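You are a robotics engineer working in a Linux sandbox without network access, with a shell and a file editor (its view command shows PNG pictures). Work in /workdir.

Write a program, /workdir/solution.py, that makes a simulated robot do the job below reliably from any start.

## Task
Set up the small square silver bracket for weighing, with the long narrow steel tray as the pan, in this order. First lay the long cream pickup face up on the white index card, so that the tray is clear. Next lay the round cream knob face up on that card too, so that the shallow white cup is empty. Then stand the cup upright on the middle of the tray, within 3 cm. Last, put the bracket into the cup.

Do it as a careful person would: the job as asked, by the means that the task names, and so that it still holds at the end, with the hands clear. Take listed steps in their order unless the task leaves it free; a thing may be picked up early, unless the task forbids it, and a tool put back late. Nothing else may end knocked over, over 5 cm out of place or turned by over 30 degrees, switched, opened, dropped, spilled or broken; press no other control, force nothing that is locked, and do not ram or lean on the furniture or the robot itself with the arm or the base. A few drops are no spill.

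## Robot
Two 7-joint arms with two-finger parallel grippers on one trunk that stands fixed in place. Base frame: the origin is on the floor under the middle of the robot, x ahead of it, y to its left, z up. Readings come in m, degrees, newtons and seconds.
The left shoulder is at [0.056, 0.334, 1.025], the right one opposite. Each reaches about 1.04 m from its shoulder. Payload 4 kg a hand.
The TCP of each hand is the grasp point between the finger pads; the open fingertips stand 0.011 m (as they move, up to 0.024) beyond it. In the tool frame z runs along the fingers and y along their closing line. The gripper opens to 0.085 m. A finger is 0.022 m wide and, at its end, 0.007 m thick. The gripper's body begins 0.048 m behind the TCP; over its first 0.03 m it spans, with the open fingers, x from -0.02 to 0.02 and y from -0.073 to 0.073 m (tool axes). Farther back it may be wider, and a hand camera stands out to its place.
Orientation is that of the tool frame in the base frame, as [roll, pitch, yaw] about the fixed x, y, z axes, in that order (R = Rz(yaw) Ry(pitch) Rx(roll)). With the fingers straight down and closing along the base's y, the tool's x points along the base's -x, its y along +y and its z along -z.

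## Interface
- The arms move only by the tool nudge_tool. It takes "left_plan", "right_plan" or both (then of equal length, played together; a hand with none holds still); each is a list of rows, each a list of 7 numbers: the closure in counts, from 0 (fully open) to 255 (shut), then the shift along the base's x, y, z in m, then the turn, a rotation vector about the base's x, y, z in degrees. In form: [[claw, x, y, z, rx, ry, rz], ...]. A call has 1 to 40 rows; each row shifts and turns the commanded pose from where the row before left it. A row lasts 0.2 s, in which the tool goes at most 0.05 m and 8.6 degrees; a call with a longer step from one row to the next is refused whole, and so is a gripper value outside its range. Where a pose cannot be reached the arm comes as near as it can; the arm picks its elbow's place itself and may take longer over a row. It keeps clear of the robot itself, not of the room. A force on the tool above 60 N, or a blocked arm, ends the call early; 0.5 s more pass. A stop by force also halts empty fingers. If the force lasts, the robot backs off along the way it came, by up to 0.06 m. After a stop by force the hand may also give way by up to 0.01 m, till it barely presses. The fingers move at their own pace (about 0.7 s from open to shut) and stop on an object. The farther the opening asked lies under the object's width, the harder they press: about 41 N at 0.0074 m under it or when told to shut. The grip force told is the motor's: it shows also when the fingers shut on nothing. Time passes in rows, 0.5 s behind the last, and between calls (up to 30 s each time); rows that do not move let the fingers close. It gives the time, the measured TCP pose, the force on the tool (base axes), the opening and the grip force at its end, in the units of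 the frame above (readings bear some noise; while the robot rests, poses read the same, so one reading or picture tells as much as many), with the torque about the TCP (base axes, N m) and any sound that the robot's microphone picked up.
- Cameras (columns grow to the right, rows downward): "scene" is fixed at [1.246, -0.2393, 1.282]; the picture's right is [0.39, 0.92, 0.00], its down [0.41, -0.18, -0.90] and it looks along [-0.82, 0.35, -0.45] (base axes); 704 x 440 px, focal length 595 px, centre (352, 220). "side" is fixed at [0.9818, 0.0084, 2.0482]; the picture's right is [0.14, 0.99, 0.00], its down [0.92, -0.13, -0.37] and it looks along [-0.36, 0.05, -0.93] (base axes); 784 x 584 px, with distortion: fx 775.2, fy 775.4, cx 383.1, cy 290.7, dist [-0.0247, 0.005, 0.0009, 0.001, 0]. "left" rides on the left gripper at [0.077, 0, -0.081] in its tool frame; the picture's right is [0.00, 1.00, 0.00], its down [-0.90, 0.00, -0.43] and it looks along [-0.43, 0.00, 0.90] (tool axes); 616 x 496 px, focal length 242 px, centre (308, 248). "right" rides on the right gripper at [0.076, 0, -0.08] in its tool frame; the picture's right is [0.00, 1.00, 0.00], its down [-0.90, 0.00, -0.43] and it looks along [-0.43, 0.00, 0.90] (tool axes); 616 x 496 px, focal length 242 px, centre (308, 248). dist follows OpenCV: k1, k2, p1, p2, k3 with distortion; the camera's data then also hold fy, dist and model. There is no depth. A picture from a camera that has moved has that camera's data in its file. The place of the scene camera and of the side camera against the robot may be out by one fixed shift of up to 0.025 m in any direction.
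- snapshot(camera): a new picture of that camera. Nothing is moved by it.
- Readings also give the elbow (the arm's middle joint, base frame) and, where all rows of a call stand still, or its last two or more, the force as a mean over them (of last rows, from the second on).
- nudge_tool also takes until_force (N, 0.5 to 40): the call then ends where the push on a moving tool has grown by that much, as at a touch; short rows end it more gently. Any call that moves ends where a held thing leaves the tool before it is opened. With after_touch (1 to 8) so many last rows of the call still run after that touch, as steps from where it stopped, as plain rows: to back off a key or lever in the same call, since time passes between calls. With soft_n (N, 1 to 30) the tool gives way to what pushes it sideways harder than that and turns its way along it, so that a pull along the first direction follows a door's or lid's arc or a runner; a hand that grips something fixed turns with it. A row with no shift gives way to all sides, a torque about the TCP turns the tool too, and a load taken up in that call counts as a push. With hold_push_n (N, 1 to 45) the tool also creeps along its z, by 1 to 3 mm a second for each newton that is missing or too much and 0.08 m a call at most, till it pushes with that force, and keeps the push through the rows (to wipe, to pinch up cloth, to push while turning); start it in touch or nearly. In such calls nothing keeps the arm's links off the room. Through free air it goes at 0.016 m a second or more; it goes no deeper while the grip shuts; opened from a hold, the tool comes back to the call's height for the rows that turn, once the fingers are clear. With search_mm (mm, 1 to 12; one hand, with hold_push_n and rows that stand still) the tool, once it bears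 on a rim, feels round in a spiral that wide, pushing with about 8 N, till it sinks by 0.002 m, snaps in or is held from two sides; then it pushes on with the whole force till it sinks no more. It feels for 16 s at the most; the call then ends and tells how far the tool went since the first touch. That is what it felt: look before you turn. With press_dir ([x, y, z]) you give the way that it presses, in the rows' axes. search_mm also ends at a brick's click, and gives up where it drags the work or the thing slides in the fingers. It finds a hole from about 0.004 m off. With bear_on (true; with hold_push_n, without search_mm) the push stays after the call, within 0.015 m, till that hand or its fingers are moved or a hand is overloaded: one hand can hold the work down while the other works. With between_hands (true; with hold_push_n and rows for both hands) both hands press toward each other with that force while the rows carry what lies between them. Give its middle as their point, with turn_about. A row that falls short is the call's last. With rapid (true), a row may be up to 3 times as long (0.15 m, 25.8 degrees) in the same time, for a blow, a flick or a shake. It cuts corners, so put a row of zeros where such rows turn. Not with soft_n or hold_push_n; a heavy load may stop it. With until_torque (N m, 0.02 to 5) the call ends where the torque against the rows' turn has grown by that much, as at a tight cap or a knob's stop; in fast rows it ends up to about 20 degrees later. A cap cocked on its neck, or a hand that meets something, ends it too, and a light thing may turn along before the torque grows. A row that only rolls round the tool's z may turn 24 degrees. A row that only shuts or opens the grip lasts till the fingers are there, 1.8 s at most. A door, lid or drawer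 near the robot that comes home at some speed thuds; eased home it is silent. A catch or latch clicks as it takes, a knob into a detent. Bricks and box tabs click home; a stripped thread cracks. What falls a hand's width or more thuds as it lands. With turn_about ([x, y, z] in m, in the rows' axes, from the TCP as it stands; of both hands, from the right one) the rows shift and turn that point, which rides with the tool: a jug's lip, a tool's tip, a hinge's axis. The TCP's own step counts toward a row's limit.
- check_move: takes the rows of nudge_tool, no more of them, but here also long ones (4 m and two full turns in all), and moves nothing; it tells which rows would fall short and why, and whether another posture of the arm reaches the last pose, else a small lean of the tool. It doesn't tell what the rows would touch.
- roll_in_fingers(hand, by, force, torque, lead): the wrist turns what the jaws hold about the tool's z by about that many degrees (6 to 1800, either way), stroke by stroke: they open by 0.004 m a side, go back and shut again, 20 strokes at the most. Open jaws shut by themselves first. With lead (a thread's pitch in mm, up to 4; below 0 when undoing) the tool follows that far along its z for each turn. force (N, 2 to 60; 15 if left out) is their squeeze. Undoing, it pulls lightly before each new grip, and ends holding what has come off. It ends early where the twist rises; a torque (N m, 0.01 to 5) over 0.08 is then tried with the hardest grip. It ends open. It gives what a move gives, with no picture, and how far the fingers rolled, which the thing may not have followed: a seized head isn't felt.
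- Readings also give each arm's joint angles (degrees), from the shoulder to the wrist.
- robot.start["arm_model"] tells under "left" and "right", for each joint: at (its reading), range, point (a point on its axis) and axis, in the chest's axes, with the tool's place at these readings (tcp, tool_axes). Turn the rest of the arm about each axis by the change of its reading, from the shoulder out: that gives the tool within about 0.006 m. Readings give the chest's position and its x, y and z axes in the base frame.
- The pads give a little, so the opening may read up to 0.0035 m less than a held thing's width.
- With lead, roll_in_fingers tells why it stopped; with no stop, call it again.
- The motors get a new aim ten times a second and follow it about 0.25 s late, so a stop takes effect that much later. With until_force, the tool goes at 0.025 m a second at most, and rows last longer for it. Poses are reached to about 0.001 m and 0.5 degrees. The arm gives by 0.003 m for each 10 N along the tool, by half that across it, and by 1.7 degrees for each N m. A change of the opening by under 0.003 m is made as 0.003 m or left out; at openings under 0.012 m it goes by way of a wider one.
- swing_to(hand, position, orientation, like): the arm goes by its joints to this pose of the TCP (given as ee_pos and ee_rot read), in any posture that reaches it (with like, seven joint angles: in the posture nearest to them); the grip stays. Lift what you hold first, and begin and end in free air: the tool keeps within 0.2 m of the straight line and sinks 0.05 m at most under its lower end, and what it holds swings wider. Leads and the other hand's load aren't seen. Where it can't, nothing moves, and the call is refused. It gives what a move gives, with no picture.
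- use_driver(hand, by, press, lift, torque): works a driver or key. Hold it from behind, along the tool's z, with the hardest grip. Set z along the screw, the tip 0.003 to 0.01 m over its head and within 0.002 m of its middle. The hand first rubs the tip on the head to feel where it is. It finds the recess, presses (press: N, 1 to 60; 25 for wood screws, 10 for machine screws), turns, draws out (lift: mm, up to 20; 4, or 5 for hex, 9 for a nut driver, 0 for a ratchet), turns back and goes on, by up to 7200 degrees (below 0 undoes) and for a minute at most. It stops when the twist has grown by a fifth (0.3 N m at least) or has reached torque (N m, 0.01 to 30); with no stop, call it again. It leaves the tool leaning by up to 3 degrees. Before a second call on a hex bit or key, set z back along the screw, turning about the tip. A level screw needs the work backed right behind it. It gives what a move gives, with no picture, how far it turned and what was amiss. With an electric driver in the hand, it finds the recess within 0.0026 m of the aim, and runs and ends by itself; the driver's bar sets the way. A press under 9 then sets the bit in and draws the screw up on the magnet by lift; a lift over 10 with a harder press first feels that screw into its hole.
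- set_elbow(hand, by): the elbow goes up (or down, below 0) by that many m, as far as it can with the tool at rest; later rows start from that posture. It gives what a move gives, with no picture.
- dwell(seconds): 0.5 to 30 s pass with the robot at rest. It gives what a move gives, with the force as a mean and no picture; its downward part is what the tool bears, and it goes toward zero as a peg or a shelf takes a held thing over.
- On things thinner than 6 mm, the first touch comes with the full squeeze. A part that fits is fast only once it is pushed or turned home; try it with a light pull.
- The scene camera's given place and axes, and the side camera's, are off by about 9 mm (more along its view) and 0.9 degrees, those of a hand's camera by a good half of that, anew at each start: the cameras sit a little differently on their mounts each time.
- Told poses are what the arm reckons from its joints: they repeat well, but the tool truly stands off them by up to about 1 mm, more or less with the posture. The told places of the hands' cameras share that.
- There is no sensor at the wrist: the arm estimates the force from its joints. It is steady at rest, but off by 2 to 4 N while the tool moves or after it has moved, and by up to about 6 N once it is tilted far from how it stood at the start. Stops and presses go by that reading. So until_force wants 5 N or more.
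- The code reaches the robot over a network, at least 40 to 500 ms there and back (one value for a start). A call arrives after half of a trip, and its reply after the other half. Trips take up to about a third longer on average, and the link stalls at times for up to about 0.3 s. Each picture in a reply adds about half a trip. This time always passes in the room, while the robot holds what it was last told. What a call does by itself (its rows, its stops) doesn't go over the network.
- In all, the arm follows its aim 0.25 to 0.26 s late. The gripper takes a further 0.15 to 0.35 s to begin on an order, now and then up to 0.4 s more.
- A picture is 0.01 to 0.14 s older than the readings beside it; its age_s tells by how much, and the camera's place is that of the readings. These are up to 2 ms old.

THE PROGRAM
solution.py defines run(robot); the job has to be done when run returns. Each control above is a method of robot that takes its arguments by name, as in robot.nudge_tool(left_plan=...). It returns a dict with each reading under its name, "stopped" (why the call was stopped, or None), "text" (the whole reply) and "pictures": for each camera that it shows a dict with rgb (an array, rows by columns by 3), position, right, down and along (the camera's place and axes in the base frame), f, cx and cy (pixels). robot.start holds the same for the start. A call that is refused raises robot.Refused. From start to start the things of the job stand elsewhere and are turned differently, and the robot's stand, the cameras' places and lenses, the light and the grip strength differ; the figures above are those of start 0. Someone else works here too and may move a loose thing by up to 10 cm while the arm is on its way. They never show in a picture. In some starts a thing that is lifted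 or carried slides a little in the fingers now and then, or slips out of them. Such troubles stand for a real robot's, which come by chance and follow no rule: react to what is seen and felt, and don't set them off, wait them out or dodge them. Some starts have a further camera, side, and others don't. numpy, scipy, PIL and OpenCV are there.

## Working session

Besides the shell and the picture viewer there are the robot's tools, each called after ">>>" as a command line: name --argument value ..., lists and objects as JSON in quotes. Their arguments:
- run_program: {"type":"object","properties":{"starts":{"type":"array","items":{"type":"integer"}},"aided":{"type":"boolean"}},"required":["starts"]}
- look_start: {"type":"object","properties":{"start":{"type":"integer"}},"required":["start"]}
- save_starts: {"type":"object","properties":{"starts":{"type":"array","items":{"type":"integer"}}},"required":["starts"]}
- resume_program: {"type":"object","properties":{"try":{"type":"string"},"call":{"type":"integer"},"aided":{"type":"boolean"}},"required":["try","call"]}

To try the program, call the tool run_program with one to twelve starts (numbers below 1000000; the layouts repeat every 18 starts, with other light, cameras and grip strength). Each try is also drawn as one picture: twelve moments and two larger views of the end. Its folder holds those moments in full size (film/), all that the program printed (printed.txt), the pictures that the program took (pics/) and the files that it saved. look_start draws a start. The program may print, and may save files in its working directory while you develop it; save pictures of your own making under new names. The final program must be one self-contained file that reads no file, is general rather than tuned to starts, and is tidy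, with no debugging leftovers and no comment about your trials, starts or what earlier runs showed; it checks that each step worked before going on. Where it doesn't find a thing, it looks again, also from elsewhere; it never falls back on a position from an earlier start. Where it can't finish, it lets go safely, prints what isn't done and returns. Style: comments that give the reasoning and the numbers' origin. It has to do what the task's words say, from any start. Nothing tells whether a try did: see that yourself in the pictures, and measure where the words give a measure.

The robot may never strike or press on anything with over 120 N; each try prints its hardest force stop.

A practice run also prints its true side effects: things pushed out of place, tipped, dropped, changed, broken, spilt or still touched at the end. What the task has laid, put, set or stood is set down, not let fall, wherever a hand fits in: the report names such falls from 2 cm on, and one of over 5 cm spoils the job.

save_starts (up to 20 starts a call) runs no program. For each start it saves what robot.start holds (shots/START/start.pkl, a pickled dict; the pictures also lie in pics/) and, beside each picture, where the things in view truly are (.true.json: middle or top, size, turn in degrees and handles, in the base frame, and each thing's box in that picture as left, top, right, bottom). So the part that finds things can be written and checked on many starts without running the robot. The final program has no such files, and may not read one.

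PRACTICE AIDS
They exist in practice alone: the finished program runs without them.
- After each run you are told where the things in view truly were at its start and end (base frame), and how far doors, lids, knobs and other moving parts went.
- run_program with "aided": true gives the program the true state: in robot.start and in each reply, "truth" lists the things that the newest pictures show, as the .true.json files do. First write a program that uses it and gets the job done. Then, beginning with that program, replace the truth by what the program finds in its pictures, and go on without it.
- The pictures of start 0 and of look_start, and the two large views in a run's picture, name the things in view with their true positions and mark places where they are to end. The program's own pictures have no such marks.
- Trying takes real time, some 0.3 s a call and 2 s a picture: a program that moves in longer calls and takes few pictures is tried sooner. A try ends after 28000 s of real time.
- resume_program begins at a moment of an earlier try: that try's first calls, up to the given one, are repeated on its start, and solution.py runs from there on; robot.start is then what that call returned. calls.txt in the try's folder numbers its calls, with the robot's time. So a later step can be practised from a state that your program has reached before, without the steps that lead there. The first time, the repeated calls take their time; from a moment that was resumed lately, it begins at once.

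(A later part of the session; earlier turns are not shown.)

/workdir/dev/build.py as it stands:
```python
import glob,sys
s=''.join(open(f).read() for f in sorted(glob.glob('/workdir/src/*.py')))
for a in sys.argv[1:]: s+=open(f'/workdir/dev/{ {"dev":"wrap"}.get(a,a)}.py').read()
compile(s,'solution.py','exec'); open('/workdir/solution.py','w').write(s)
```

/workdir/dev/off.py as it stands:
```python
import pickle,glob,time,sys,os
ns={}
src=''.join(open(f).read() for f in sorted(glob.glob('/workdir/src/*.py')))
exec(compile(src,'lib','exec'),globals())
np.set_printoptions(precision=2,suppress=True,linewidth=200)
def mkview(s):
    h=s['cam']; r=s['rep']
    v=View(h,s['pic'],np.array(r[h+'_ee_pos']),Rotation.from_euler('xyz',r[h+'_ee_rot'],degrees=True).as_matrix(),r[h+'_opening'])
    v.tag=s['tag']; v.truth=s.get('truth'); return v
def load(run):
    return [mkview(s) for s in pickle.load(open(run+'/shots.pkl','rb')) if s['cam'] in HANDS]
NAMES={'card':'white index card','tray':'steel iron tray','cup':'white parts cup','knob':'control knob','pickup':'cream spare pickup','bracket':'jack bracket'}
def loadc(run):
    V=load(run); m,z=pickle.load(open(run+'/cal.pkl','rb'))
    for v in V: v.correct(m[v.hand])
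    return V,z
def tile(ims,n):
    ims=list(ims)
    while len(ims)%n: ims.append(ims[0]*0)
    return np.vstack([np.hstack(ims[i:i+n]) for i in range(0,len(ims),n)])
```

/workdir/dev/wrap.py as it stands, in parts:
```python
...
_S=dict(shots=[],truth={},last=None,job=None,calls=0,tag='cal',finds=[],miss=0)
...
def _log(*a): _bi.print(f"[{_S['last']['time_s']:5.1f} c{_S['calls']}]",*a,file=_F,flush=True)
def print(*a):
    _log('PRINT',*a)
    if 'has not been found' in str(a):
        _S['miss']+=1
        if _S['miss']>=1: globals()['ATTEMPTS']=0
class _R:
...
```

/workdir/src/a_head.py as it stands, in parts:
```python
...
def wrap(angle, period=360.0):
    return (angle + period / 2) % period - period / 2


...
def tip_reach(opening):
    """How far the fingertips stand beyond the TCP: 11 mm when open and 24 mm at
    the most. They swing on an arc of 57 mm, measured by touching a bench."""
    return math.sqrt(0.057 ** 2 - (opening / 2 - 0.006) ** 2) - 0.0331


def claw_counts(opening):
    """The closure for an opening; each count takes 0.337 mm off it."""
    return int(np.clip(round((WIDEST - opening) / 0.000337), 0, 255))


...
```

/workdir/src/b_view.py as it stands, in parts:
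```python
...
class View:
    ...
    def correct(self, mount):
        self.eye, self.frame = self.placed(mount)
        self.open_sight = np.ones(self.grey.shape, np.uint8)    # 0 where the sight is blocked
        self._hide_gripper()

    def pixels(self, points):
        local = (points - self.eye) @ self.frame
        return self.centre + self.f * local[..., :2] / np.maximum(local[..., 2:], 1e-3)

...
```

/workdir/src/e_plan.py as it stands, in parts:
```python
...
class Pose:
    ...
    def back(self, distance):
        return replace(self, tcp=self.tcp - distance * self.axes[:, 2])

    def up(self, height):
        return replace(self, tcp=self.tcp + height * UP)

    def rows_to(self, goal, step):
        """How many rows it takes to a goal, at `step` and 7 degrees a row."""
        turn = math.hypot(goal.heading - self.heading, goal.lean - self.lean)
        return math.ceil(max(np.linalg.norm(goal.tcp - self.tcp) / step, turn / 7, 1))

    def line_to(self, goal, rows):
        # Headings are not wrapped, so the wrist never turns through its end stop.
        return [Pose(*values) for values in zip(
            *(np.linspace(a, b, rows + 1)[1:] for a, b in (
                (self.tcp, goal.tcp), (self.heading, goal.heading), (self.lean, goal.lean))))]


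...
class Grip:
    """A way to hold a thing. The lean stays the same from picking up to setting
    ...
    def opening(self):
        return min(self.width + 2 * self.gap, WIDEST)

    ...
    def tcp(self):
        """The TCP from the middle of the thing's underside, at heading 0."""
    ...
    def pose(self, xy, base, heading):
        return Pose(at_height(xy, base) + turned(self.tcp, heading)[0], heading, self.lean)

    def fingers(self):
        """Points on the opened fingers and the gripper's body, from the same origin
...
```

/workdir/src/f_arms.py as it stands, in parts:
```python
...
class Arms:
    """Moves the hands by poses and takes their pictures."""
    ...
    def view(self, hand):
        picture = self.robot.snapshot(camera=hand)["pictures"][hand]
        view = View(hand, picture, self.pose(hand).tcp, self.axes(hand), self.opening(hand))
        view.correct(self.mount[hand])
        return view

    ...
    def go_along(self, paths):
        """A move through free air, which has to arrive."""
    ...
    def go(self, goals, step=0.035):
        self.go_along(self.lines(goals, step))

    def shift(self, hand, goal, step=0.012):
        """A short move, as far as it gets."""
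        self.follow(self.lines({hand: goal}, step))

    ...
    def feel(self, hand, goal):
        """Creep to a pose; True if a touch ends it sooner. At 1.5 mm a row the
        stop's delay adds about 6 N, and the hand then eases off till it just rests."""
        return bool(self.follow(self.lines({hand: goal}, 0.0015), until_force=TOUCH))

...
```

```bash
cd /workdir && grep -h -A1 "feel True" runs/01[23]_*/log.txt | grep -B1 -E "grip 0.0(1[4-9]|2[0-6])" | cut -c1-120; cat dev/x_br.py
```

```text
[201.7 c80]    feel True above goal 4.9 [-2.3, 0.8, 0.0]
[204.8 c82]    grip 0.0241 18.3 [0.7492 0.1001 0.8258]
--
[178.8 c79]    feel True above goal 5.1 [-0.9, 0.7, 1.3]
[181.6 c81]    grip 0.0207 19.1 [0.7343 0.1064 0.8255]
--
[187.7 c81]    feel True above goal 5.7 [-1.1, -3.8, -0.8]
[190.8 c83]    grip 0.0208 31.6 [ 0.7633 -0.1954  0.8266]
--
[210.3 c98]    feel True above goal 5.9 [0.0, 0.3, 2.7]
[213.4 c100]    grip 0.0208 18.6 [ 0.6747 -0.1492  0.8256]
--
[177.7 c80]    feel True above goal 5.1 [0.4, 0.4, 1.7]
[180.7 c82]    grip 0.0208 31.3 [ 0.652  -0.2885  0.8258]
--
[197.1 c81]    feel True above goal 4.5 [-0.4, 2.0, 0.9]
[201.9 c85]    grip 0.0208 18.6 [0.8569 0.1362 0.8272]
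--
[177.8 c81]    feel True above goal 4.8 [-1.3, -0.1, 0.2]
[180.7 c83]    grip 0.0241 42.8 [0.7812 0.1289 0.8276]
--
[209.3 c80]    feel True above goal 4.5 [1.4, 2.5, 1.4]
[215.1 c84]    grip 0.0209 36.7 [ 0.8175 -0.2437  0.8266]
--
[180.5 c79]    feel True above goal 5.3 [-0.1, -0.2, 1.8]
[183.4 c81]    grip 0.0208 23.4 [0.7721 0.1416 0.8265]
--
[189.4 c80]    feel True above goal 5.0 [-1.1, 1.5, 0.2]
[192.3 c82]    grip 0.024 18.2 [ 0.7409 -0.2776  0.8266]
--
[187.7 c92]    feel True above goal 5.4 [-1.1, 1.2, 0.8]
[190.5 c94]    grip 0.0207 27.4 [0.6977 0.1485 0.8248]
--
[183.2 c80]    feel True above goal 5.4 [1.8, -0.1, -0.3]
[186.5 c82]    grip 0.0209 30.3 [ 0.6739 -0.1503  0.8245]
--
[256.5 c102]    feel True above goal 5.2 [-0.4, 0.3, 2.2]
[259.6 c104]    grip 0.0207 17.6 [ 0.7412 -0.2469  0.8268]
--
[185.5 c80]    feel True above goal 5.6 [-0.8, 1.2, 1.6]
[189.8 c84]    grip 0.0172 0.4 [ 0.7244 -0.273   0.8287]
--
[224.7 c100]    feel True above goal 5.3 [-0.7, -0.4, 2.1]
[228.8 c104]    grip 0.0164 0.0 [ 0.725  -0.2711  0.8285]
--
[264.9 c120]    feel True above goal 5.3 [-0.9, 0.7, 1.4]
[267.5 c122]    grip 0.024 33.0 [ 0.7232 -0.2671  0.826 ]
--
[400.1 c179]    feel True above goal 5.2 [1.3, -1.0, 2.4]
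[408.6 c183]    grip 0.0228 32.6 [ 0.6646 -0.0345  0.8306]
--
[187.6 c80]    feel True above goal 4.8 [-0.4, 2.5, 1.5]
[191.4 c83]    grip 0.024 19.4 [ 0.803  -0.1326  0.8272]
--
[222.9 c81]    feel True above goal 4.7 [1.3, 0.5, 1.4]
[229.1 c85]    grip 0.0242 19.5 [ 0.792  -0.3343  0.826 ]

def run(robot):
    robot=_R(robot); A=Arms(robot); hand='left'
    A.claw[hand]=claw_counts(0.0374)
    A.view(hand)
    def st(): return f"z{A.pose(hand).tcp[2]*1000-800:.1f}/F{A.readings[hand+'_wrist_force'][2]}/o{A.opening(hand)*1000:.1f}"
    for lean,yaw,toe,sq in ((5,0,0.0004,8),(5,0,0.0,8),(5,0,-0.0006,8),(5,0,0.001,8),(5,0,0.0016,8),(5,90,0.0004,8),(5,90,0.0012,8),(25,0,0.0004,8),(25,0,0.0012,8),(25,0,-0.0005,8),(5,0,0.001,3),(0,0,0.0004,8)):
        T=_S['truth']['jack bracket']; w=0.0214 if yaw==0 else 0.024
        g=Grip('bracket',lean,w,0.0004,0.002,yaw)
        h=-60+wrap(T['yaw']-yaw+60,180)
        goal=g.pose(np.array(T['centre'][:2]),0.8012,h)
        A.claw[hand]=claw_counts(g.opening)
        A.go({hand:goal.up(0.02)},0.01); A.go({hand:goal.up(0.004)},0.01)
        A.feel(hand,goal.back(-0.008)); s=[st()]
        swing=tip_reach(g.width)-tip_reach(g.opening)
        A.shift(hand,A.pose(hand).up(swing+toe)); s.append(st())
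        A.fingers(hand,w-sq/1000); s.append(st())
        A.shift(hand,A.pose(hand).up(0.005)); s.append(st())
        A.view(hand); T=_S['truth']['jack bracket']; s.append(f"foot{T['foot_top_z']} tilt{T['tilt']}")
        A.shift(hand,A.pose(hand).up(-0.005)); A.fingers(hand,g.opening); A.shift(hand,A.pose(hand).up(0.02)); A.view(hand)
        _log(lean,yaw,toe,sq,round(h),*s,_S['truth']['jack bracket']['centre'])
```

```bash
cd /workdir && cat > dev/x_settle.py <<'EOF'

def run(robot):
    robot=_R(robot); A=Arms(robot); hand='right'
    A.claw[hand]=claw_counts(0.040)
    def st(): return f"z{A.pose(hand).tcp[2]*1000-800:.1f}/F{A.readings[hand+'_wrist_force'][2]}/o{A.opening(hand)*1000:.1f}"
    _log(st(),A.pose(hand).tcp)
    swing=tip_reach(0.024)-tip_reach(0.04)
    goal=A.pose(hand).up(swing+0.0011); _log('goal',goal.tcp,swing)
    for _ in range(3):
        A.shift(hand,goal); _log(st(),A.pose(hand).tcp)
    A.readings=robot.dwell(seconds=1); _log(st(),A.pose(hand).tcp)
    A.fingers(hand,0.016); _log(st(),A.pose(hand).tcp)
    A.readings=robot.dwell(seconds=1); _log(st(),A.pose(hand).tcp)
    A.view(hand)
    A.fingers(hand,0.04); _log(st(),A.pose(hand).tcp)
    for dz in (3,-3,0.5,0.5,0.5,0.5,-0.5,-0.5,-0.5,-0.5,1,1,-1,-1):
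        A.readings=robot.nudge_tool(right_plan=[[A.claw[hand],0,0,dz/1000,0,0,0]]); _log(dz,st(),A.pose(hand).tcp)
EOF
python3 dev/build.py dev x_settle
```

```text
(no output)
```

>>> resume_program --try "013_start6" --call 80 --aided true

```text
start 6: the program ran to its end; ended at 206 s after 22 calls; force stops 0; side effects: none; picture: runs/014_start6/film.png
truly, at the start (base frame, m): cream spare pickup middle [0.649, 0.132, 0.811], turned 87.0 degrees; white index card middle [0.655, -0.24, 0.8], turned -90.0 degrees; control knob middle [0.675, 0.28, 0.81], turned -90.0 degrees; white parts cup middle [0.675, 0.28, 0.815], turned -90.0 degrees; steel iron tray top [0.655, 0.03, 0.804], turned -90.0 degrees; jack bracket middle [0.723, -0.275, 0.802], turned 116.0 degrees; steel iron tray middle [0.655, 0.03, 0.806], turned -90.0 degrees; nine volt battery middle [0.755, -0.222, 0.808], turned -90.0 degrees
truly, at the end (base frame, m): cream spare pickup middle [0.67, -0.231, 0.808], turned 90.0 degrees; white index card middle [0.655, -0.24, 0.8], turned -90.0 degrees; control knob middle [0.636, -0.202, 0.806], turned -96.0 degrees; white parts cup middle [0.653, 0.028, 0.827], turned -124.0 degrees; steel iron tray top [0.655, 0.03, 0.804], turned -90.0 degrees; jack bracket middle [0.722, -0.274, 0.802], turned 116.0 degrees; nine volt battery middle [0.755, -0.222, 0.808], turned -90.0 degrees; maple finish sample middle [0.97, -0.28, 0.806], turned -86.0 degrees; rubber stamp middle [0.9, -0.46, 0.839], turned -90.0 degrees; steel iron tray middle [0.655, 0.03, 0.806], turned -90.0 degrees; ink pad lid middle [0.885, -0.565, 0.814], turned to -0.0 degrees (shut 0.0, open 115.0); black ink pad middle [0.887, -0.565, 0.806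], turned -90.0 degrees; dull control plate middle [1.16, -0.2, 0.801], turned -85.0 degrees; sanding block middle [1.06, -0.56, 0.815], turned 0.0 degrees
truly, parts that move: third tuning peg turns from 0 (shut) to 360 (open) degrees: 0 at the start, 0 to 0 on the way, 0 at the end; second tuning peg turns from 0 (shut) to 360 (open) degrees: 0 at the start, 0 to 0 on the way, 0 at the end; second string post turns from 0 (shut) to 360 (open) degrees: 0 at the start, 0 to 0 on the way, 0 at the end; first tuning peg turns from 0 (shut) to 360 (open) degrees: 0 at the start, 0 to 0 on the way, 0 at the end; sixth string post turns from 0 (shut) to 360 (open) degrees: -0 at the start, -0 to -0 on the way, -0 at the end; fourth string post turns from 0 (shut) to 360 (open) degrees: -0 at the start, -0 to -0 on the way, -0 at the end; fifth string post turns from 0 (shut) to 360 (open) degrees: -0 at the start, -0 to -0 on the way, -0 at the end; fourth tuning peg turns from 0 (shut) to 360 (open) degrees: -0 at the start, -0 to -0 on the way, -0 at the end
```

```bash
cd /workdir && cat runs/014_start6/log.txt
```

```text
[185.5 c0] z23.4/F1.6/o40.0 [ 0.7247 -0.2724  0.8234]
[185.5 c0] goal [ 0.7247 -0.2724  0.8259] 0.0014293717489083368
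[186.3 c1] z25.6/F0.0/o40.0 [ 0.7248 -0.2726  0.8256]
[187.1 c2] z25.5/F0.0/o40.0 [ 0.7248 -0.2725  0.8255]
[188.0 c3] z26.7/F0.3/o40.0 [ 0.725  -0.2724  0.8267]
[189.6 c4] z26.6/F0.3/o40.0 [ 0.7249 -0.2724  0.8266]
[191.2 c5] z28.4/F3.6/o17.2 [ 0.7255 -0.2721  0.8284]
[192.8 c6] z28.4/F3.6/o17.2 [ 0.7255 -0.2721  0.8284]
[194.9 c8] z26.6/F0.1/o40.0 [ 0.7245 -0.272   0.8266]
[195.7 c9] 3 z30.0/F1.1/o40.0 [ 0.7244 -0.2717  0.83  ]
[196.5 c10] -3 z25.9/F1.3/o40.0 [ 0.7245 -0.2719  0.8259]
[197.3 c11] 0.5 z27.3/F0.2/o40.0 [ 0.7242 -0.2717  0.8273]
[198.2 c12] 0.5 z27.1/F0.2/o40.0 [ 0.7242 -0.2718  0.8271]
[199.0 c13] 0.5 z28.1/F-0.3/o40.0 [ 0.7244 -0.2716  0.8281]
[199.8 c14] 0.5 z28.1/F-0.4/o40.0 [ 0.7243 -0.2717  0.8281]
[200.6 c15] -0.5 z28.0/F-0.3/o40.0 [ 0.7243 -0.2716  0.828 ]
[201.5 c16] -0.5 z28.1/F-0.3/o40.0 [ 0.7243 -0.2717  0.8281]
[202.3 c17] -0.5 z26.7/F-0.1/o40.0 [ 0.7243 -0.272   0.8267]
[203.1 c18] -0.5 z26.8/F-0.1/o40.0 [ 0.7244 -0.2719  0.8268]
[203.9 c19] 1 z26.9/F-0.1/o40.0 [ 0.7244 -0.272   0.8269]
[204.8 c20] 1 z27.9/F0.4/o40.0 [ 0.7244 -0.2717  0.8279]
[205.6 c21] -1 z27.8/F0.4/o40.0 [ 0.7244 -0.2717  0.8278]
[206.4 c22] -1 z26.7/F0.6/o40.0 [ 0.7243 -0.2718  0.8267]
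```

```bash
cd /workdir && cat > dev/x_br2.py <<'EOF'

def run(robot):
    robot=_R(robot); A=Arms(robot); hand='right'
    A.claw[hand]=claw_counts(0.04)
    A.view(hand); _log(_S['truth']['jack bracket'])
    def st(): return f"z{A.pose(hand).tcp[2]*1000-800:.1f}/F{A.readings[hand+'_wrist_force'][2]}/o{A.opening(hand)*1000:.1f}/g{A.readings[hand+'_finger_force']}"
    for lean,yaw,sq in ((5,90,8),(5,90,3),(5,0,8),(0,90,8),(25,90,8)):
      for toe in (-0.0012,-0.0005,0.0002,0.0009,0.0016,0.0023):
        T=_S['truth']['jack bracket']; w=0.0214 if yaw==0 else 0.024
        g=Grip('bracket',lean,w,0.0004,0.002,yaw)
        h=0+wrap(T['yaw']-yaw,180)
        goal=g.pose(np.array(T['centre'][:2])+[0,0.001],0.8004,h)
        A.claw[hand]=claw_counts(g.opening)
        A.go({hand:goal.up(0.02)},0.01); A.go({hand:goal.up(0.004)},0.01)
        A.feel(hand,goal.back(-0.008)); s=[st()]; z0=A.pose(hand).tcp[2]
        swing=tip_reach(g.width)-tip_reach(g.opening)
        A.shift(hand,A.pose(hand).up(swing+toe)); s.append(st()); real=A.pose(hand).tcp[2]-z0-swing
        A.fingers(hand,w-sq/1000); s.append(st())
        A.shift(hand,A.pose(hand).up(0.005)); s.append(st())
        A.view(hand); T=_S['truth']['jack bracket']; s.append(f"foot{T['foot_top_z']} tilt{T['tilt']}")
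        A.shift(hand,A.pose(hand).up(-0.005)); A.fingers(hand,g.opening); A.shift(hand,A.pose(hand).up(0.02)); A.view(hand)
        _log(lean,yaw,sq,f'toe{real*1000:.1f}',round(h),*s,_S['truth']['jack bracket']['centre'])
EOF
python3 dev/build.py dev x_br2
```

```text
(no output)
```

>>> resume_program --try "013_start6" --call 79 --aided true

```text
start 6: the program ran to its end; ended at 543 s after 331 calls; force stops 0; side effects: none; picture: runs/015_start6/film.png
truly, at the start (base frame, m): cream spare pickup middle [0.649, 0.132, 0.811], turned 87.0 degrees; white index card middle [0.655, -0.24, 0.8], turned -90.0 degrees; control knob middle [0.675, 0.28, 0.81], turned -90.0 degrees; white parts cup middle [0.675, 0.28, 0.815], turned -90.0 degrees; steel iron tray top [0.655, 0.03, 0.804], turned -90.0 degrees; jack bracket middle [0.723, -0.275, 0.802], turned 116.0 degrees; steel iron tray middle [0.655, 0.03, 0.806], turned -90.0 degrees; nine volt battery middle [0.755, -0.222, 0.808], turned -90.0 degrees
truly, at the end (base frame, m): cream spare pickup middle [0.67, -0.231, 0.808], turned 90.0 degrees; white index card middle [0.655, -0.24, 0.8], turned -90.0 degrees; control knob middle [0.636, -0.202, 0.806], turned -96.0 degrees; white parts cup middle [0.653, 0.028, 0.827], turned -124.0 degrees; steel iron tray top [0.655, 0.03, 0.804], turned -90.0 degrees; jack bracket middle [0.721, -0.266, 0.802], turned 112.0 degrees; nine volt battery middle [0.755, -0.222, 0.808], turned -90.0 degrees; maple finish sample middle [0.97, -0.28, 0.806], turned -86.0 degrees; rubber stamp middle [0.9, -0.46, 0.839], turned -90.0 degrees; steel iron tray middle [0.655, 0.03, 0.806], turned -90.0 degrees; ink pad lid middle [0.885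, -0.565, 0.814], turned to -0.0 degrees (shut 0.0, open 115.0); black ink pad middle [0.887, -0.565, 0.806], turned -90.0 degrees; dull control plate middle [1.16, -0.2, 0.801], turned -85.0 degrees; sanding block middle [1.06, -0.56, 0.815], turned 0.0 degrees
truly, parts that move: third tuning peg turns from 0 (shut) to 360 (open) degrees: 0 at the start, 0 to 0 on the way, 0 at the end; second tuning peg turns from 0 (shut) to 360 (open) degrees: 0 at the start, 0 to 0 on the way, 0 at the end; second string post turns from 0 (shut) to 360 (open) degrees: 0 at the start, 0 to 0 on the way, 0 at the end; first tuning peg turns from 0 (shut) to 360 (open) degrees: 0 at the start, 0 to 0 on the way, 0 at the end; sixth string post turns from 0 (shut) to 360 (open) degrees: -0 at the start, -0 to -0 on the way, -0 at the end; fourth string post turns from 0 (shut) to 360 (open) degrees: -0 at the start, -0 to -0 on the way, -0 at the end; fifth string post turns from 0 (shut) to 360 (open) degrees: -0 at the start, -0 to -0 on the way, -0 at the end; fourth tuning peg turns from 0 (shut) to 360 (open) degrees: -0 at the start, -0 to -0 on the way, -0 at the end
```

```bash
cd /workdir && cut -c1-250 runs/015_start6/log.txt | grep -v "TRUE MOVE"
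```

```text
[179.1 c1] {'name': 'jack bracket', 'centre': [0.723, -0.275, 0.802], 'size': [0.024, 0.021, 0.004], 'yaw': 116.0, 'tilt': 0, 'foot_top_z': [0.8, 0.803]}
[183.7 c4]    feel True above goal 6.3 [0.6, 0.4, 1.8]
[190.8 c12] 5 90 8 toe-1.4 26 z23.6/F1.8/o40.0/g0.0 z23.6/F1.3/o40.0/g0.4 z25.0/F3.9/o24.0/g37.2 z28.3/F-0.8/o24.0/g37.0 foot[0.803, 0.807] tilt0 [0.724, -0.276, 0.802]
[195.2 c15]    feel True above goal 6.2 [-1.3, 1.6, 1.9]
[197.7 c17]    STOP: stopped in row 3 (right hand): the held thing left the tool; the commanded pose is now the [([0.7252, -0.2755, 0.8286], [0.0, -0.4, 2.7])]
[202.2 c23] 5 90 8 toe-1.4 26 z23.5/F1.9/o40.4/g0.1 z23.5/F1.7/o40.4/g0.1 z28.6/F2.7/o14.4/g0.2 z33.6/F1.0/o17.6/g0.0 foot[0.8, 0.803] tilt0 [0.722, -0.273, 0.802]
[206.4 c26]    feel True above goal 6.1 [-0.6, 0.1, 2.0]
[209.8 c28]    STOP: stopped in row 3 (right hand): the held thing left the tool; the commanded pose is now the [([0.7224, -0.2722, 0.8286], [-0.1, 0.0, 1.1])]
[214.3 c34] 5 90 8 toe0.9 26 z23.4/F2.0/o40.4/g0.1 z25.7/F1.0/o40.4/g0.0 z28.6/F1.1/o14.4/g0.0 z33.4/F1.1/o17.2/g0.1 foot[0.8, 0.803] tilt0 [0.719, -0.268, 0.802]
[218.6 c37]    feel True above goal 6.2 [-0.2, 1.4, 1.5]
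[221.5 c39]    STOP: stopped in row 3 (right hand): the held thing left the tool; the commanded pose is now the [([0.7198, -0.2669, 0.8286], [0.0, 0.5, 1.3])]
[226.1 c45] 5 90 8 toe0.7 25 z23.5/F1.5/o40.4/g0.1 z25.6/F0.3/o40.4/g0.0 z28.6/F1.3/o17.6/g0.0 z33.0/F0.4/o17.6/g0.0 foot[0.8, 0.803] tilt0 [0.722, -0.272, 0.802]
[230.7 c48]    feel True above goal 6.2 [-0.8, 0.6, 1.9]
[235.9 c53]    STOP: stopped in row 1 (right hand): the held thing left the tool; the commanded pose is now the [([0.7227, -0.2708, 0.8287], [0.1, 0.2, 1.5])]
[238.8 c56] 5 90 8 toe1.9 25 z23.5/F1.9/o40.4/g0.0 z26.8/F1.4/o40.4/g0.1 z26.6/F0.5/o24.0/g33.0 z31.3/F-0.7/o24.0/g32.9 foot[0.805, 0.809] tilt0 [0.721, -0.27, 0.802]
[243.1 c59]    feel True above goal 6.3 [-0.6, 0.8, 1.2]
[250.6 c67] 5 90 8 toe1.8 25 z23.6/F1.2/o40.0/g0.1 z26.8/F-0.2/o40.0/g0.1 z26.8/F-0.2/o23.6/g32.2 z32.2/F-0.6/o23.6/g32.7 foot[0.805, 0.809] tilt1 [0.721, -0.269, 0.802]
[255.1 c70]    feel True above goal 6.2 [0.1, 0.2, 1.0]
[262.6 c78] 5 90 3 toe-1.4 25 z23.5/F1.0/o40.8/g0.4 z23.5/F0.5/o40.8/g0.1 z25.8/F2.6/o24.0/g20.2 z28.2/F1.0/o24.0/g19.9 foot[0.802, 0.807] tilt2 [0.721, -0.268, 0.802]
[266.9 c81]    feel True above goal 6.0 [-0.5, 0.1, 0.8]
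[274.7 c89] 5 90 3 toe-0.2 25 z23.3/F0.8/o40.8/g0.1 z24.5/F-0.2/o40.4/g0.0 z25.3/F2.5/o24.0/g20.3 z29.4/F0.0/o24.0/g19.9 foot[0.804, 0.808] tilt0 [0.721, -0.271, 0.802]
[279.0 c92]    feel True above goal 6.1 [-0.5, 0.2, 1.6]
[286.1 c100] 5 90 3 toe-0.4 25 z23.4/F1.6/o40.4/g0.1 z24.4/F-0.3/o40.4/g0.1 z26.0/F2.5/o24.0/g20.6 z30.1/F-0.5/o24.0/g20.0 foot[0.804, 0.809] tilt2 [0.721, -0.27, 0.802]
[290.4 c103]    feel True above goal 6.4 [-0.5, 0.4, 0.5]
[298.1 c111] 5 90 3 toe0.5 25 z23.7/F0.5/o40.4/g0.1 z25.6/F-1.0/o40.4/g0.0 z26.6/F3.2/o24.0/g21.1 z30.6/F0.0/o24.0/g21.2 foot[0.804, 0.808] tilt2 [0.72, -0.271, 0.802]
[302.6 c114]    feel True above goal 6.0 [-0.6, 0.0, 1.8]
[310.2 c122] 5 90 3 toe2.1 24 z23.3/F1.8/o40.0/g0.1 z26.8/F-1.1/o40.0/g0.1 z26.1/F-0.9/o24.0/g20.5 z31.1/F0.1/o24.0/g20.0 foot[0.805, 0.809] tilt1 [0.72, -0.27, 0.802]
[314.5 c125]    feel True above goal 5.9 [0.8, 0.6, 1.7]
[322.1 c133] 5 90 3 toe2.2 24 z23.2/F1.7/o40.4/g0.4 z26.8/F0.5/o40.4/g0.0 z28.3/F2.4/o21.6/g0.6 z31.7/F-0.1/o21.6/g0.0 foot[0.8, 0.803] tilt0 [0.72, -0.27, 0.802]
[329.1 c136]    feel True above goal 6.5 [-1.4, -0.9, 0.8]
[336.6 c144] 5 0 8 toe-1.2 -66 z23.9/F0.8/o37.6/g0.1 z23.9/F0.5/o37.6/g0.0 z25.0/F3.9/o20.8/g33.2 z28.0/F0.2/o20.8/g32.8 foot[0.803, 0.807] tilt0 [0.72, -0.27, 0.802]
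[340.8 c147]    feel True above goal 6.4 [-0.7, -0.5, 1.3]
[348.3 c155] 5 0 8 toe-1.2 -66 z23.8/F1.3/o37.6/g0.1 z23.8/F0.4/o38.0/g0.1 z25.2/F2.7/o20.8/g32.3 z29.6/F0.2/o20.8/g32.9 foot[0.804, 0.808] tilt0 [0.72, -0.269, 0.802]
[352.6 c158]    feel True above goal 6.3 [-0.5, 0.2, 1.6]
[360.0 c166] 5 0 8 toe-0.3 -66 z23.7/F1.6/o38.0/g0.2 z24.6/F0.4/o38.0/g0.1 z25.1/F0.5/o21.2/g32.5 z30.1/F-0.4/o21.2/g32.9 foot[0.805, 0.809] tilt0 [0.72, -0.269, 0.802]
[364.7 c169]    feel True above goal 6.2 [-0.6, -1.2, 1.0]
[372.1 c177] 5 0 8 toe1.0 -66 z23.6/F1.0/o38.0/g0.3 z25.8/F0.3/o38.0/g0.2 z25.7/F0.4/o20.8/g32.5 z30.5/F-0.3/o20.8/g33.0 foot[0.804, 0.808] tilt1 [0.721, -0.269, 0.802]
[376.5 c180]    feel True above goal 6.1 [-0.9, 1.1, 1.2]
[384.1 c188] 5 0 8 toe1.7 -66 z23.5/F1.2/o38.0/g0.3 z26.4/F-1.0/o38.0/g0.0 z26.8/F0.8/o20.8/g24.6 z32.0/F0.2/o20.8/g25.2 foot[0.805, 0.809] tilt0 [0.722, -0.268, 0.802]
[388.4 c191]    feel True above goal 6.4 [-0.2, -0.4, 1.4]
[395.3 c199] 5 0 8 toe2.1 -68 z23.8/F1.4/o37.2/g0.0 z27.1/F0.8/o37.2/g0.0 z28.3/F3.0/o14.4/g0.7 z31.9/F-0.3/o14.4/g0.1 foot[0.8, 0.803] tilt0 [0.723, -0.267, 0.802]
[402.3 c202]    feel True above goal 6.1 [-0.9, -0.6, 0.5]
[409.8 c210] 0 90 8 toe-1.3 23 z22.5/F0.5/o40.4/g0.1 z22.6/F-0.1/o40.4/g0.0 z24.1/F3.2/o24.0/g40.6 z27.1/F-1.1/o24.0/g41.8 foot[0.803, 0.807] tilt0 [0.722, -0.266, 0.802]
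[414.1 c213]    feel True above goal 6.4 [-1.2, 0.4, 0.7]
[421.5 c221] 0 90 8 toe-0.3 23 z22.8/F0.7/o40.4/g0.1 z23.9/F-0.5/o40.4/g0.0 z24.4/F3.5/o24.0/g40.9 z28.6/F1.1/o24.0/g40.6 foot[0.804, 0.808] tilt1 [0.721, -0.266, 0.802]
[426.0 c224]    feel True above goal 6.0 [-0.3, 1.1, 1.2]
[433.6 c232] 0 90 8 toe-0.4 23 z22.4/F1.2/o40.4/g0.4 z23.4/F0.8/o40.4/g0.0 z24.3/F0.1/o24.0/g40.5 z29.1/F-1.2/o24.0/g41.0 foot[0.805, 0.809] tilt0 [0.72, -0.265, 0.802]
[437.9 c235]    feel True above goal 6.2 [-0.9, 0.3, 1.2]
[445.7 c243] 0 90 8 toe0.8 23 z22.6/F1.2/o40.4/g0.1 z24.8/F0.1/o40.4/g0.1 z27.8/F3.4/o16.4/g0.1 z29.6/F0.6/o16.4/g0.1 foot[0.8, 0.803] tilt0 [0.722, -0.267, 0.802]
[450.0 c246]    feel True above goal 6.2 [0.9, -0.1, 0.7]
[457.4 c254] 0 90 8 toe2.1 22 z22.6/F0.7/o40.4/g0.0 z26.1/F0.9/o40.4/g0.1 z27.6/F2.1/o16.4/g0.1 z30.3/F0.7/o16.4/g0.1 foot[0.8, 0.803] tilt0 [0.723, -0.269, 0.802]
[462.0 c257]    feel True above goal 6.0 [-0.4, 0.5, 1.6]
[468.9 c265] 0 90 8 toe2.2 22 z22.4/F1.6/o40.4/g0.1 z26.0/F-0.8/o40.4/g0.1 z27.9/F3.0/o16.4/g0.6 z30.7/F-1.0/o16.4/g0.1 foot[0.8, 0.803] tilt0 [0.723, -0.269, 0.802]
[473.9 c268]    feel True above goal 5.5 [0.6, 0.7, 0.4]
[481.9 c276] 25 90 8 toe-1.4 22 z25.1/F0.4/o40.4/g0.0 z25.1/F0.1/o40.4/g0.1 z26.6/F3.4/o24.0/g32.7 z29.8/F-1.2/o24.0/g32.3 foot[0.803, 0.807] tilt0 [0.723, -0.269, 0.802]
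[486.4 c279]    feel True above goal 5.6 [-0.2, 1.1, 0.8]
[493.9 c287] 25 90 8 toe-1.4 22 z25.2/F0.8/o40.4/g0.1 z25.2/F-0.5/o40.4/g0.3 z26.8/F3.1/o24.0/g36.8 z30.3/F-0.1/o24.0/g37.1 foot[0.804, 0.807] tilt0 [0.723, -0.268, 0.802]
[498.5 c290]    feel True above goal 5.5 [-0.1, 0.2, 0.9]
[506.1 c298] 25 90 8 toe-0.0 22 z25.1/F0.9/o40.0/g0.0 z26.5/F1.8/o40.0/g0.1 z26.7/F1.7/o24.0/g33.2 z30.3/F-1.1/o24.0/g33.0 foot[0.804, 0.807] tilt0 [0.723, -0.267, 0.802]
[510.5 c301]    feel True above goal 5.6 [-0.5, 0.0, 1.5]
[517.4 c309] 25 90 8 toe0.8 22 z25.2/F1.5/o40.4/g0.0 z27.4/F-0.7/o40.4/g0.0 z27.5/F1.3/o24.0/g33.0 z31.3/F-1.1/o24.0/g33.3 foot[0.804, 0.807] tilt0 [0.722, -0.267, 0.802]
[521.6 c312]    feel True above goal 5.4 [-0.1, 0.2, 0.3]
[529.0 c320] 25 90 8 toe0.9 22 z25.0/F0.3/o40.4/g0.1 z27.3/F-0.1/o40.0/g0.0 z27.2/F-0.2/o24.0/g33.1 z32.8/F0.3/o24.0/g32.8 foot[0.806, 0.809] tilt0 [0.722, -0.266, 0.802]
[535.1 c323]    feel True above goal 5.5 [-0.2, 0.6, 0.5]
[542.7 c331] 25 90 8 toe1.7 22 z25.1/F0.5/o40.0/g0.1 z28.2/F-1.1/o40.0/g0.0 z28.4/F-1.1/o24.0/g33.0 z33.1/F1.0/o24.0/g32.3 foot[0.805, 0.809] tilt1 [0.721, -0.266, 0.802]
```

```bash
cd /workdir && grep -E "PLAN|grip 0|STOP" runs/013_start21/log.txt | cut -c1-200 | head -30; cat > /tmp/z.py <<'EOF'
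exec(open('/workdir/dev/off.py').read())
ims=[]
for run,idx in (('runs/015_start6',[1,2,3,51,53,55]),):
    V=load(run); m,z=pickle.load(open('runs/013_start6/cal.pkl','rb'))
    for i in idx:
        v=V[i]; v.correct(m[v.hand]); c=v.truth['jack bracket']['centre']; u=v.pixels(np.array(c)).astype(int)
        ims.append(cv2.resize(v.rgb[u[1]-45:u[1]+45,u[0]-60:u[0]+60,::-1],None,fx=4,fy=4,interpolation=cv2.INTER_CUBIC))
cv2.imwrite('/workdir/pics/show.png',tile(ims,3))
EOF
python3 /tmp/z.py
```

```text
[ 71.8 c29] PLAN True ('right', 'pickup', 'lean', 15, 'toe', 0.004, 'yaw', 0, 'gap', 0.008, 'ahead', 0.0, 'h', 73, 90, array([ 0.5675, -0.232 ]), 1.58)
[ 93.0 c37]    grip 0.0176 31.1 [0.5559 0.061  0.8335]
[ 97.9 c38]    grip 0.0176 31.0 [ 0.5672 -0.2358  0.8423]
[106.6 c44] PLAN True ('left', 'knob', 'lean', 10, 'toe', 0.003, 'yaw', 0.0, 'gap', 0.008, 'ahead', 0, 'h', -6, -18, array([ 0.536, -0.204]), 1.12)
[122.9 c52]    grip 0.0236 26.8 [0.5714 0.281  0.8336]
[130.2 c53]    grip 0.0236 26.6 [ 0.5329 -0.2029  0.85  ]
[140.6 c59] PLAN True ('left', 'cup', 'lean', 0, 'toe', 0.011, 'yaw', 0.0, 'gap', 0.008, 'ahead', 0.0, 'h', -6, -32, array([0.5535, 0.0308]), 0.0)
[154.7 c66]    grip 0.0052 28.0 [0.5701 0.2378 0.8363]
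[158.9 c67]    grip 0.0049 27.5 [ 0.5305 -0.0076  0.8603]
[168.4 c73] PLAN True ('right', 'bracket', 'lean', 0, 'toe', 0.0011, 'yaw', 0, 'gap', 0.008, 'ahead', 0, 'h', 79, 36, array([0.5529, 0.0276]), 0.29)
[186.5 c82]    grip 0.0209 30.3 [ 0.6739 -0.1503  0.8245]
[189.5 c83]    STOP: stopped in row 13 (right hand): the held thing left the tool; the commanded pose is now th [([0.5682, 0.0057, 0.8741], [-1.8, 0.0, -1.7])]
[212.3 c95] PLAN True ('left', 'bracket', 'lean', 5, 'toe', 0.0011, 'yaw', 90, 'gap', 0.008, 'ahead', -0.007, 'h', -66, -32, array([0.5518, 0.0278]), 2.59)
[231.8 c105]    grip 0.0167 0.7 [ 0.575  -0.0261  0.829 ]
[258.0 c117] PLAN True ('left', 'bracket', 'lean', 10, 'toe', 0.0011, 'yaw', 90, 'gap', 0.008, 'ahead', 0, 'h', -60, -32, array([0.5441, 0.0273]), 1.36)
[324.8 c156] PLAN True ('left', 'cup', 'lean', 0, 'toe', 0.011, 'yaw', 0.0, 'gap', 0.008, 'ahead', 0.0, 'h', -34, -32, array([0.546 , 0.0298]), 0.0)
[341.2 c164]    grip 0.0049 28.0 [ 0.5201 -0.0207  0.8491]
[342.6 c165]    grip 0.0049 28.5 [ 0.5219 -0.0084  0.8608]Traceback (most recent call last):
  File "/tmp/z.py", line 4, in <module>
    V=load(run); m,z=pickle.load(open('runs/013_start6/cal.pkl','rb'))
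  File "<string>", line 11, in load
FileNotFoundError: [Errno 2] No such file or directory: 'runs/015_start6/shots.pkl'
```

View /workdir/pics/show.png

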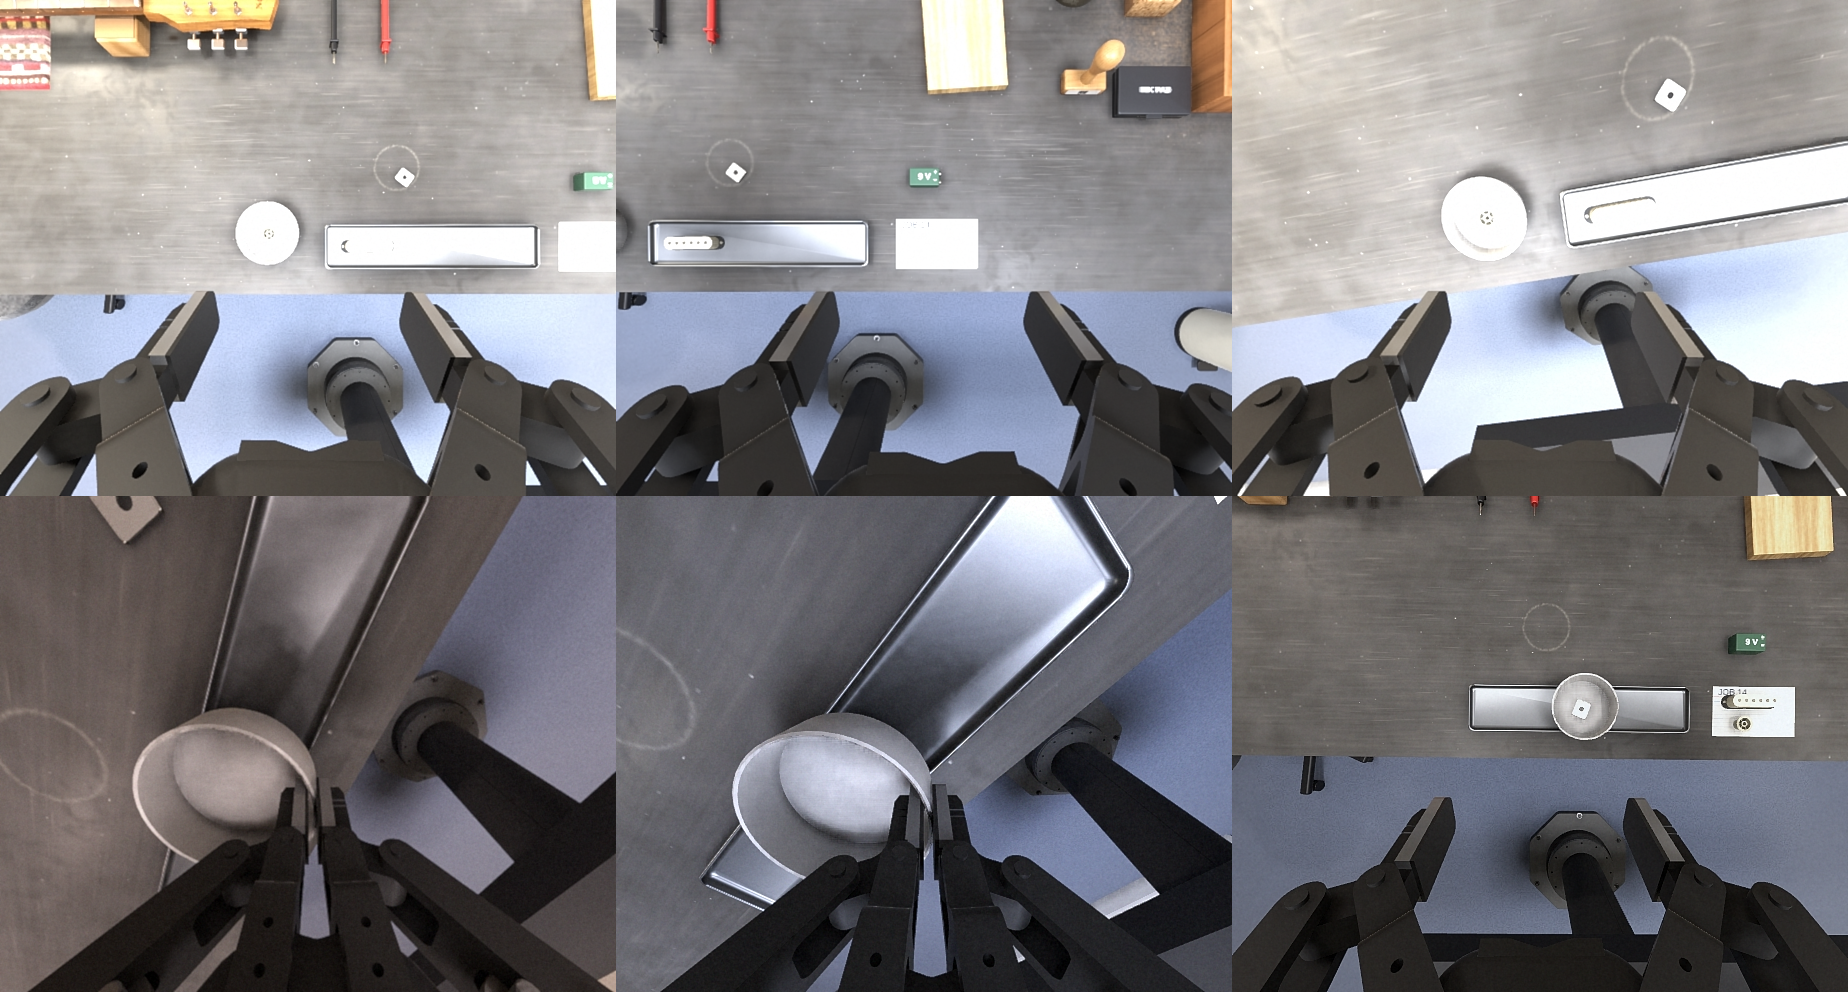

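```bash
cd /workdir && ls runs/015_start6/pics | head -8; ls runs/015_start6/pics | wc -l; cat > /tmp/z.py <<'EOF'
import cv2,glob,numpy as np
fs=sorted(glob.glob('/workdir/runs/015_start6/pics/*right.png')); print(len(fs))
ims=[]
for i in (1,2,3,4,-2,-1):
    im=cv2.imread(fs[i]); ims.append(cv2.resize(im[230:350,228:388],None,fx=3.6,fy=3.6,interpolation=cv2.INTER_CUBIC))
cv2.imwrite('/workdir/pics/show.png',np.vstack([np.hstack(ims[:3]),np.hstack(ims[3:])]))
EOF
python3 /tmp/z.py
```

```text
100_right.json
100_right.png
101_right.json
101_right.png
109_right.json
109_right.png
113_right.json
113_right.png
124
62
```

View /workdir/pics/show.png

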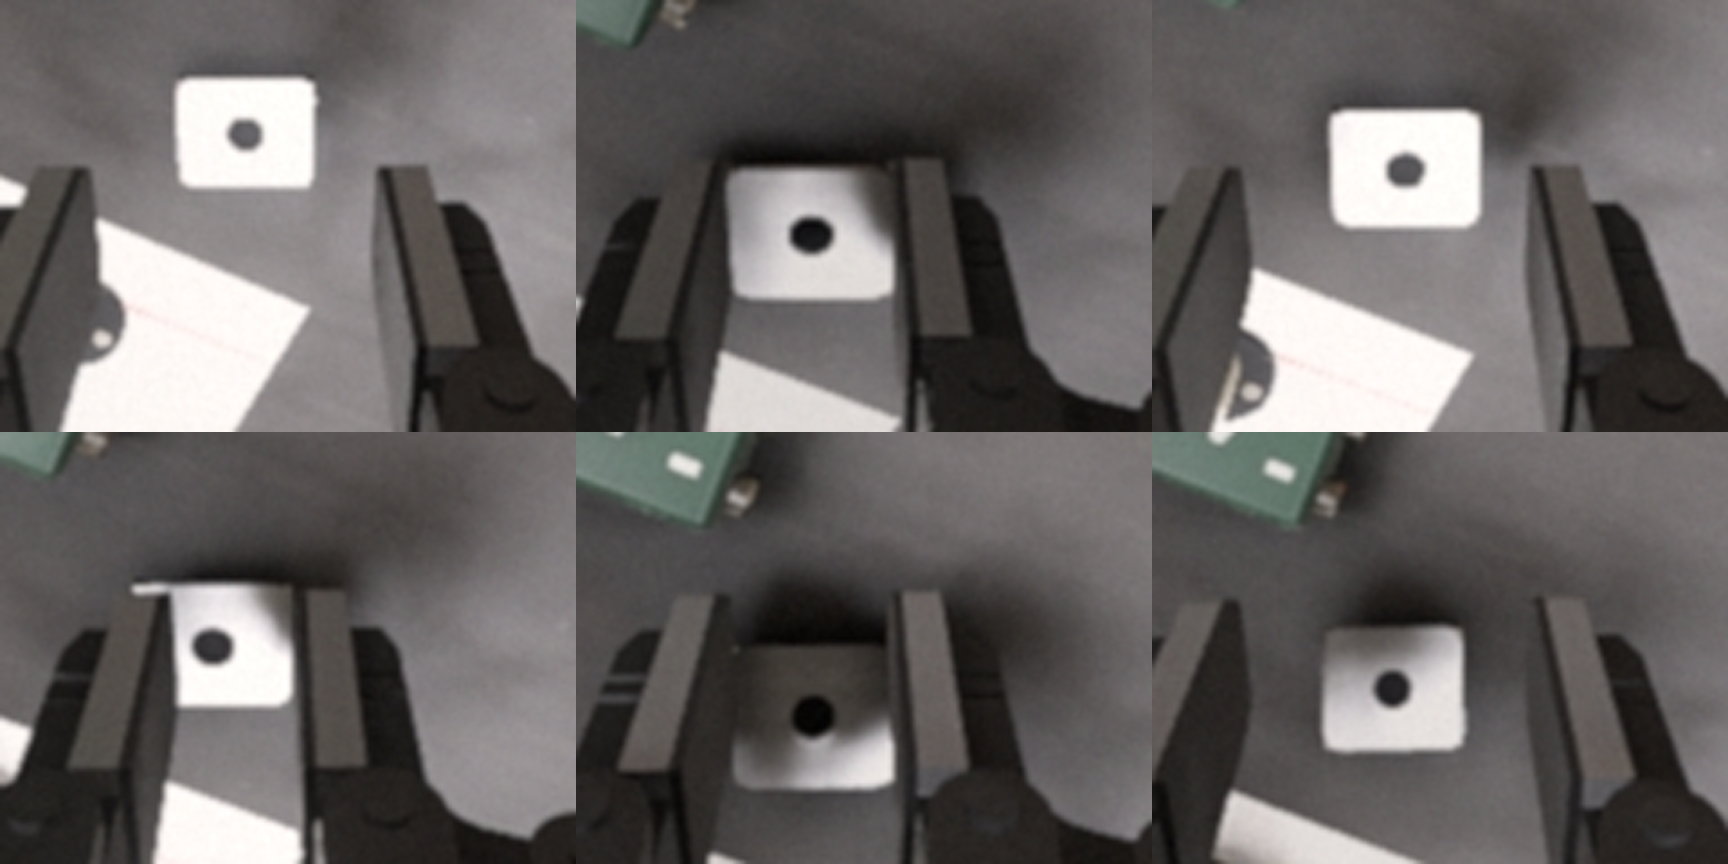

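```bash
cd /workdir && cat > dev/x_br3.py <<'EOF'

def run(robot):
    robot=_R(robot); A=Arms(robot); hand='right'; rng=np.random.default_rng(0)
    A.claw[hand]=claw_counts(0.04)
    A.view(hand)
    for lean,yaw,sq in ((5,90,3),(15,90,8),(15,90,3),(25,90,8),(25,90,3),(5,0,8),(5,0,3),(15,0,3),(40,90,3),(0,90,2)):
      out=[]
      for toe in (-0.0005,0.0,0.0003,0.0006,0.0009,0.0012,0.0015,0.002):
        T=_S['truth']['jack bracket']; w=0.0214 if yaw==0 else 0.024
        g=Grip('bracket',lean,w,0.0004,0.002,yaw)
        h=0+wrap(T['yaw']-yaw,180)+rng.uniform(-2,2)
        goal=g.pose(np.array(T['centre'][:2])+[0,0.001]+rng.uniform(-0.0015,0.0015,2),0.8004,h)
        A.claw[hand]=claw_counts(g.opening)
        p=A.pose(hand); A.go_along({hand:p.line_to(goal.up(0.012),p.rows_to(goal.up(0.012),0.01))+[goal.up(0.004)]})
        A.feel(hand,goal.back(-0.008)); z0=A.pose(hand).tcp[2]
        swing=tip_reach(g.width)-tip_reach(g.opening)
        A.shift(hand,A.pose(hand).up(swing+toe)); z1=A.pose(hand).tcp[2]
        A.fingers(hand,w-sq/1000); z2=A.pose(hand).tcp[2]; ok=A.readings[hand+'_finger_force']>10
        out.append(f"{(z1-z0-swing)*1000:.1f}>{(z2-z0-swing)*1000:.1f}{'' if ok else ' FAIL'}")
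        A.fingers(hand,g.opening); A.shift(hand,A.pose(hand).up(0.012)); A.view(hand)
      _log('RES',lean,yaw,sq,round(h),' | '.join(out))
EOF
python3 dev/build.py dev x_br3
```

```text
(no output)
```

>>> resume_program --try "013_start6" --call 79 --aided true

```text
start 6: the program ran to its end; ended at 905 s after 561 calls; force stops 0; side effects: none; picture: runs/016_start6/film.png
truly, at the start (base frame, m): cream spare pickup middle [0.649, 0.132, 0.811], turned 87.0 degrees; white index card middle [0.655, -0.24, 0.8], turned -90.0 degrees; control knob middle [0.675, 0.28, 0.81], turned -90.0 degrees; white parts cup middle [0.675, 0.28, 0.815], turned -90.0 degrees; steel iron tray top [0.655, 0.03, 0.804], turned -90.0 degrees; jack bracket middle [0.723, -0.275, 0.802], turned 116.0 degrees; steel iron tray middle [0.655, 0.03, 0.806], turned -90.0 degrees; nine volt battery middle [0.755, -0.222, 0.808], turned -90.0 degrees
truly, at the end (base frame, m): cream spare pickup middle [0.681, -0.231, 0.808], turned 91.0 degrees; white index card middle [0.664, -0.24, 0.8], turned -89.0 degrees; control knob middle [0.645, -0.203, 0.806], turned -95.0 degrees; white parts cup middle [0.653, 0.028, 0.827], turned -124.0 degrees; steel iron tray top [0.655, 0.03, 0.804], turned -90.0 degrees; jack bracket middle [0.714, -0.238, 0.81], turned 119.0 degrees; nine volt battery middle [0.765, -0.217, 0.808], turned -80.0 degrees; maple finish sample middle [0.97, -0.28, 0.806], turned -86.0 degrees; steel iron tray middle [0.655, 0.03, 0.806], turned -90.0 degrees; red test probe middle [0.995, 0.1, 0.806], turned -90.0 degrees
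```

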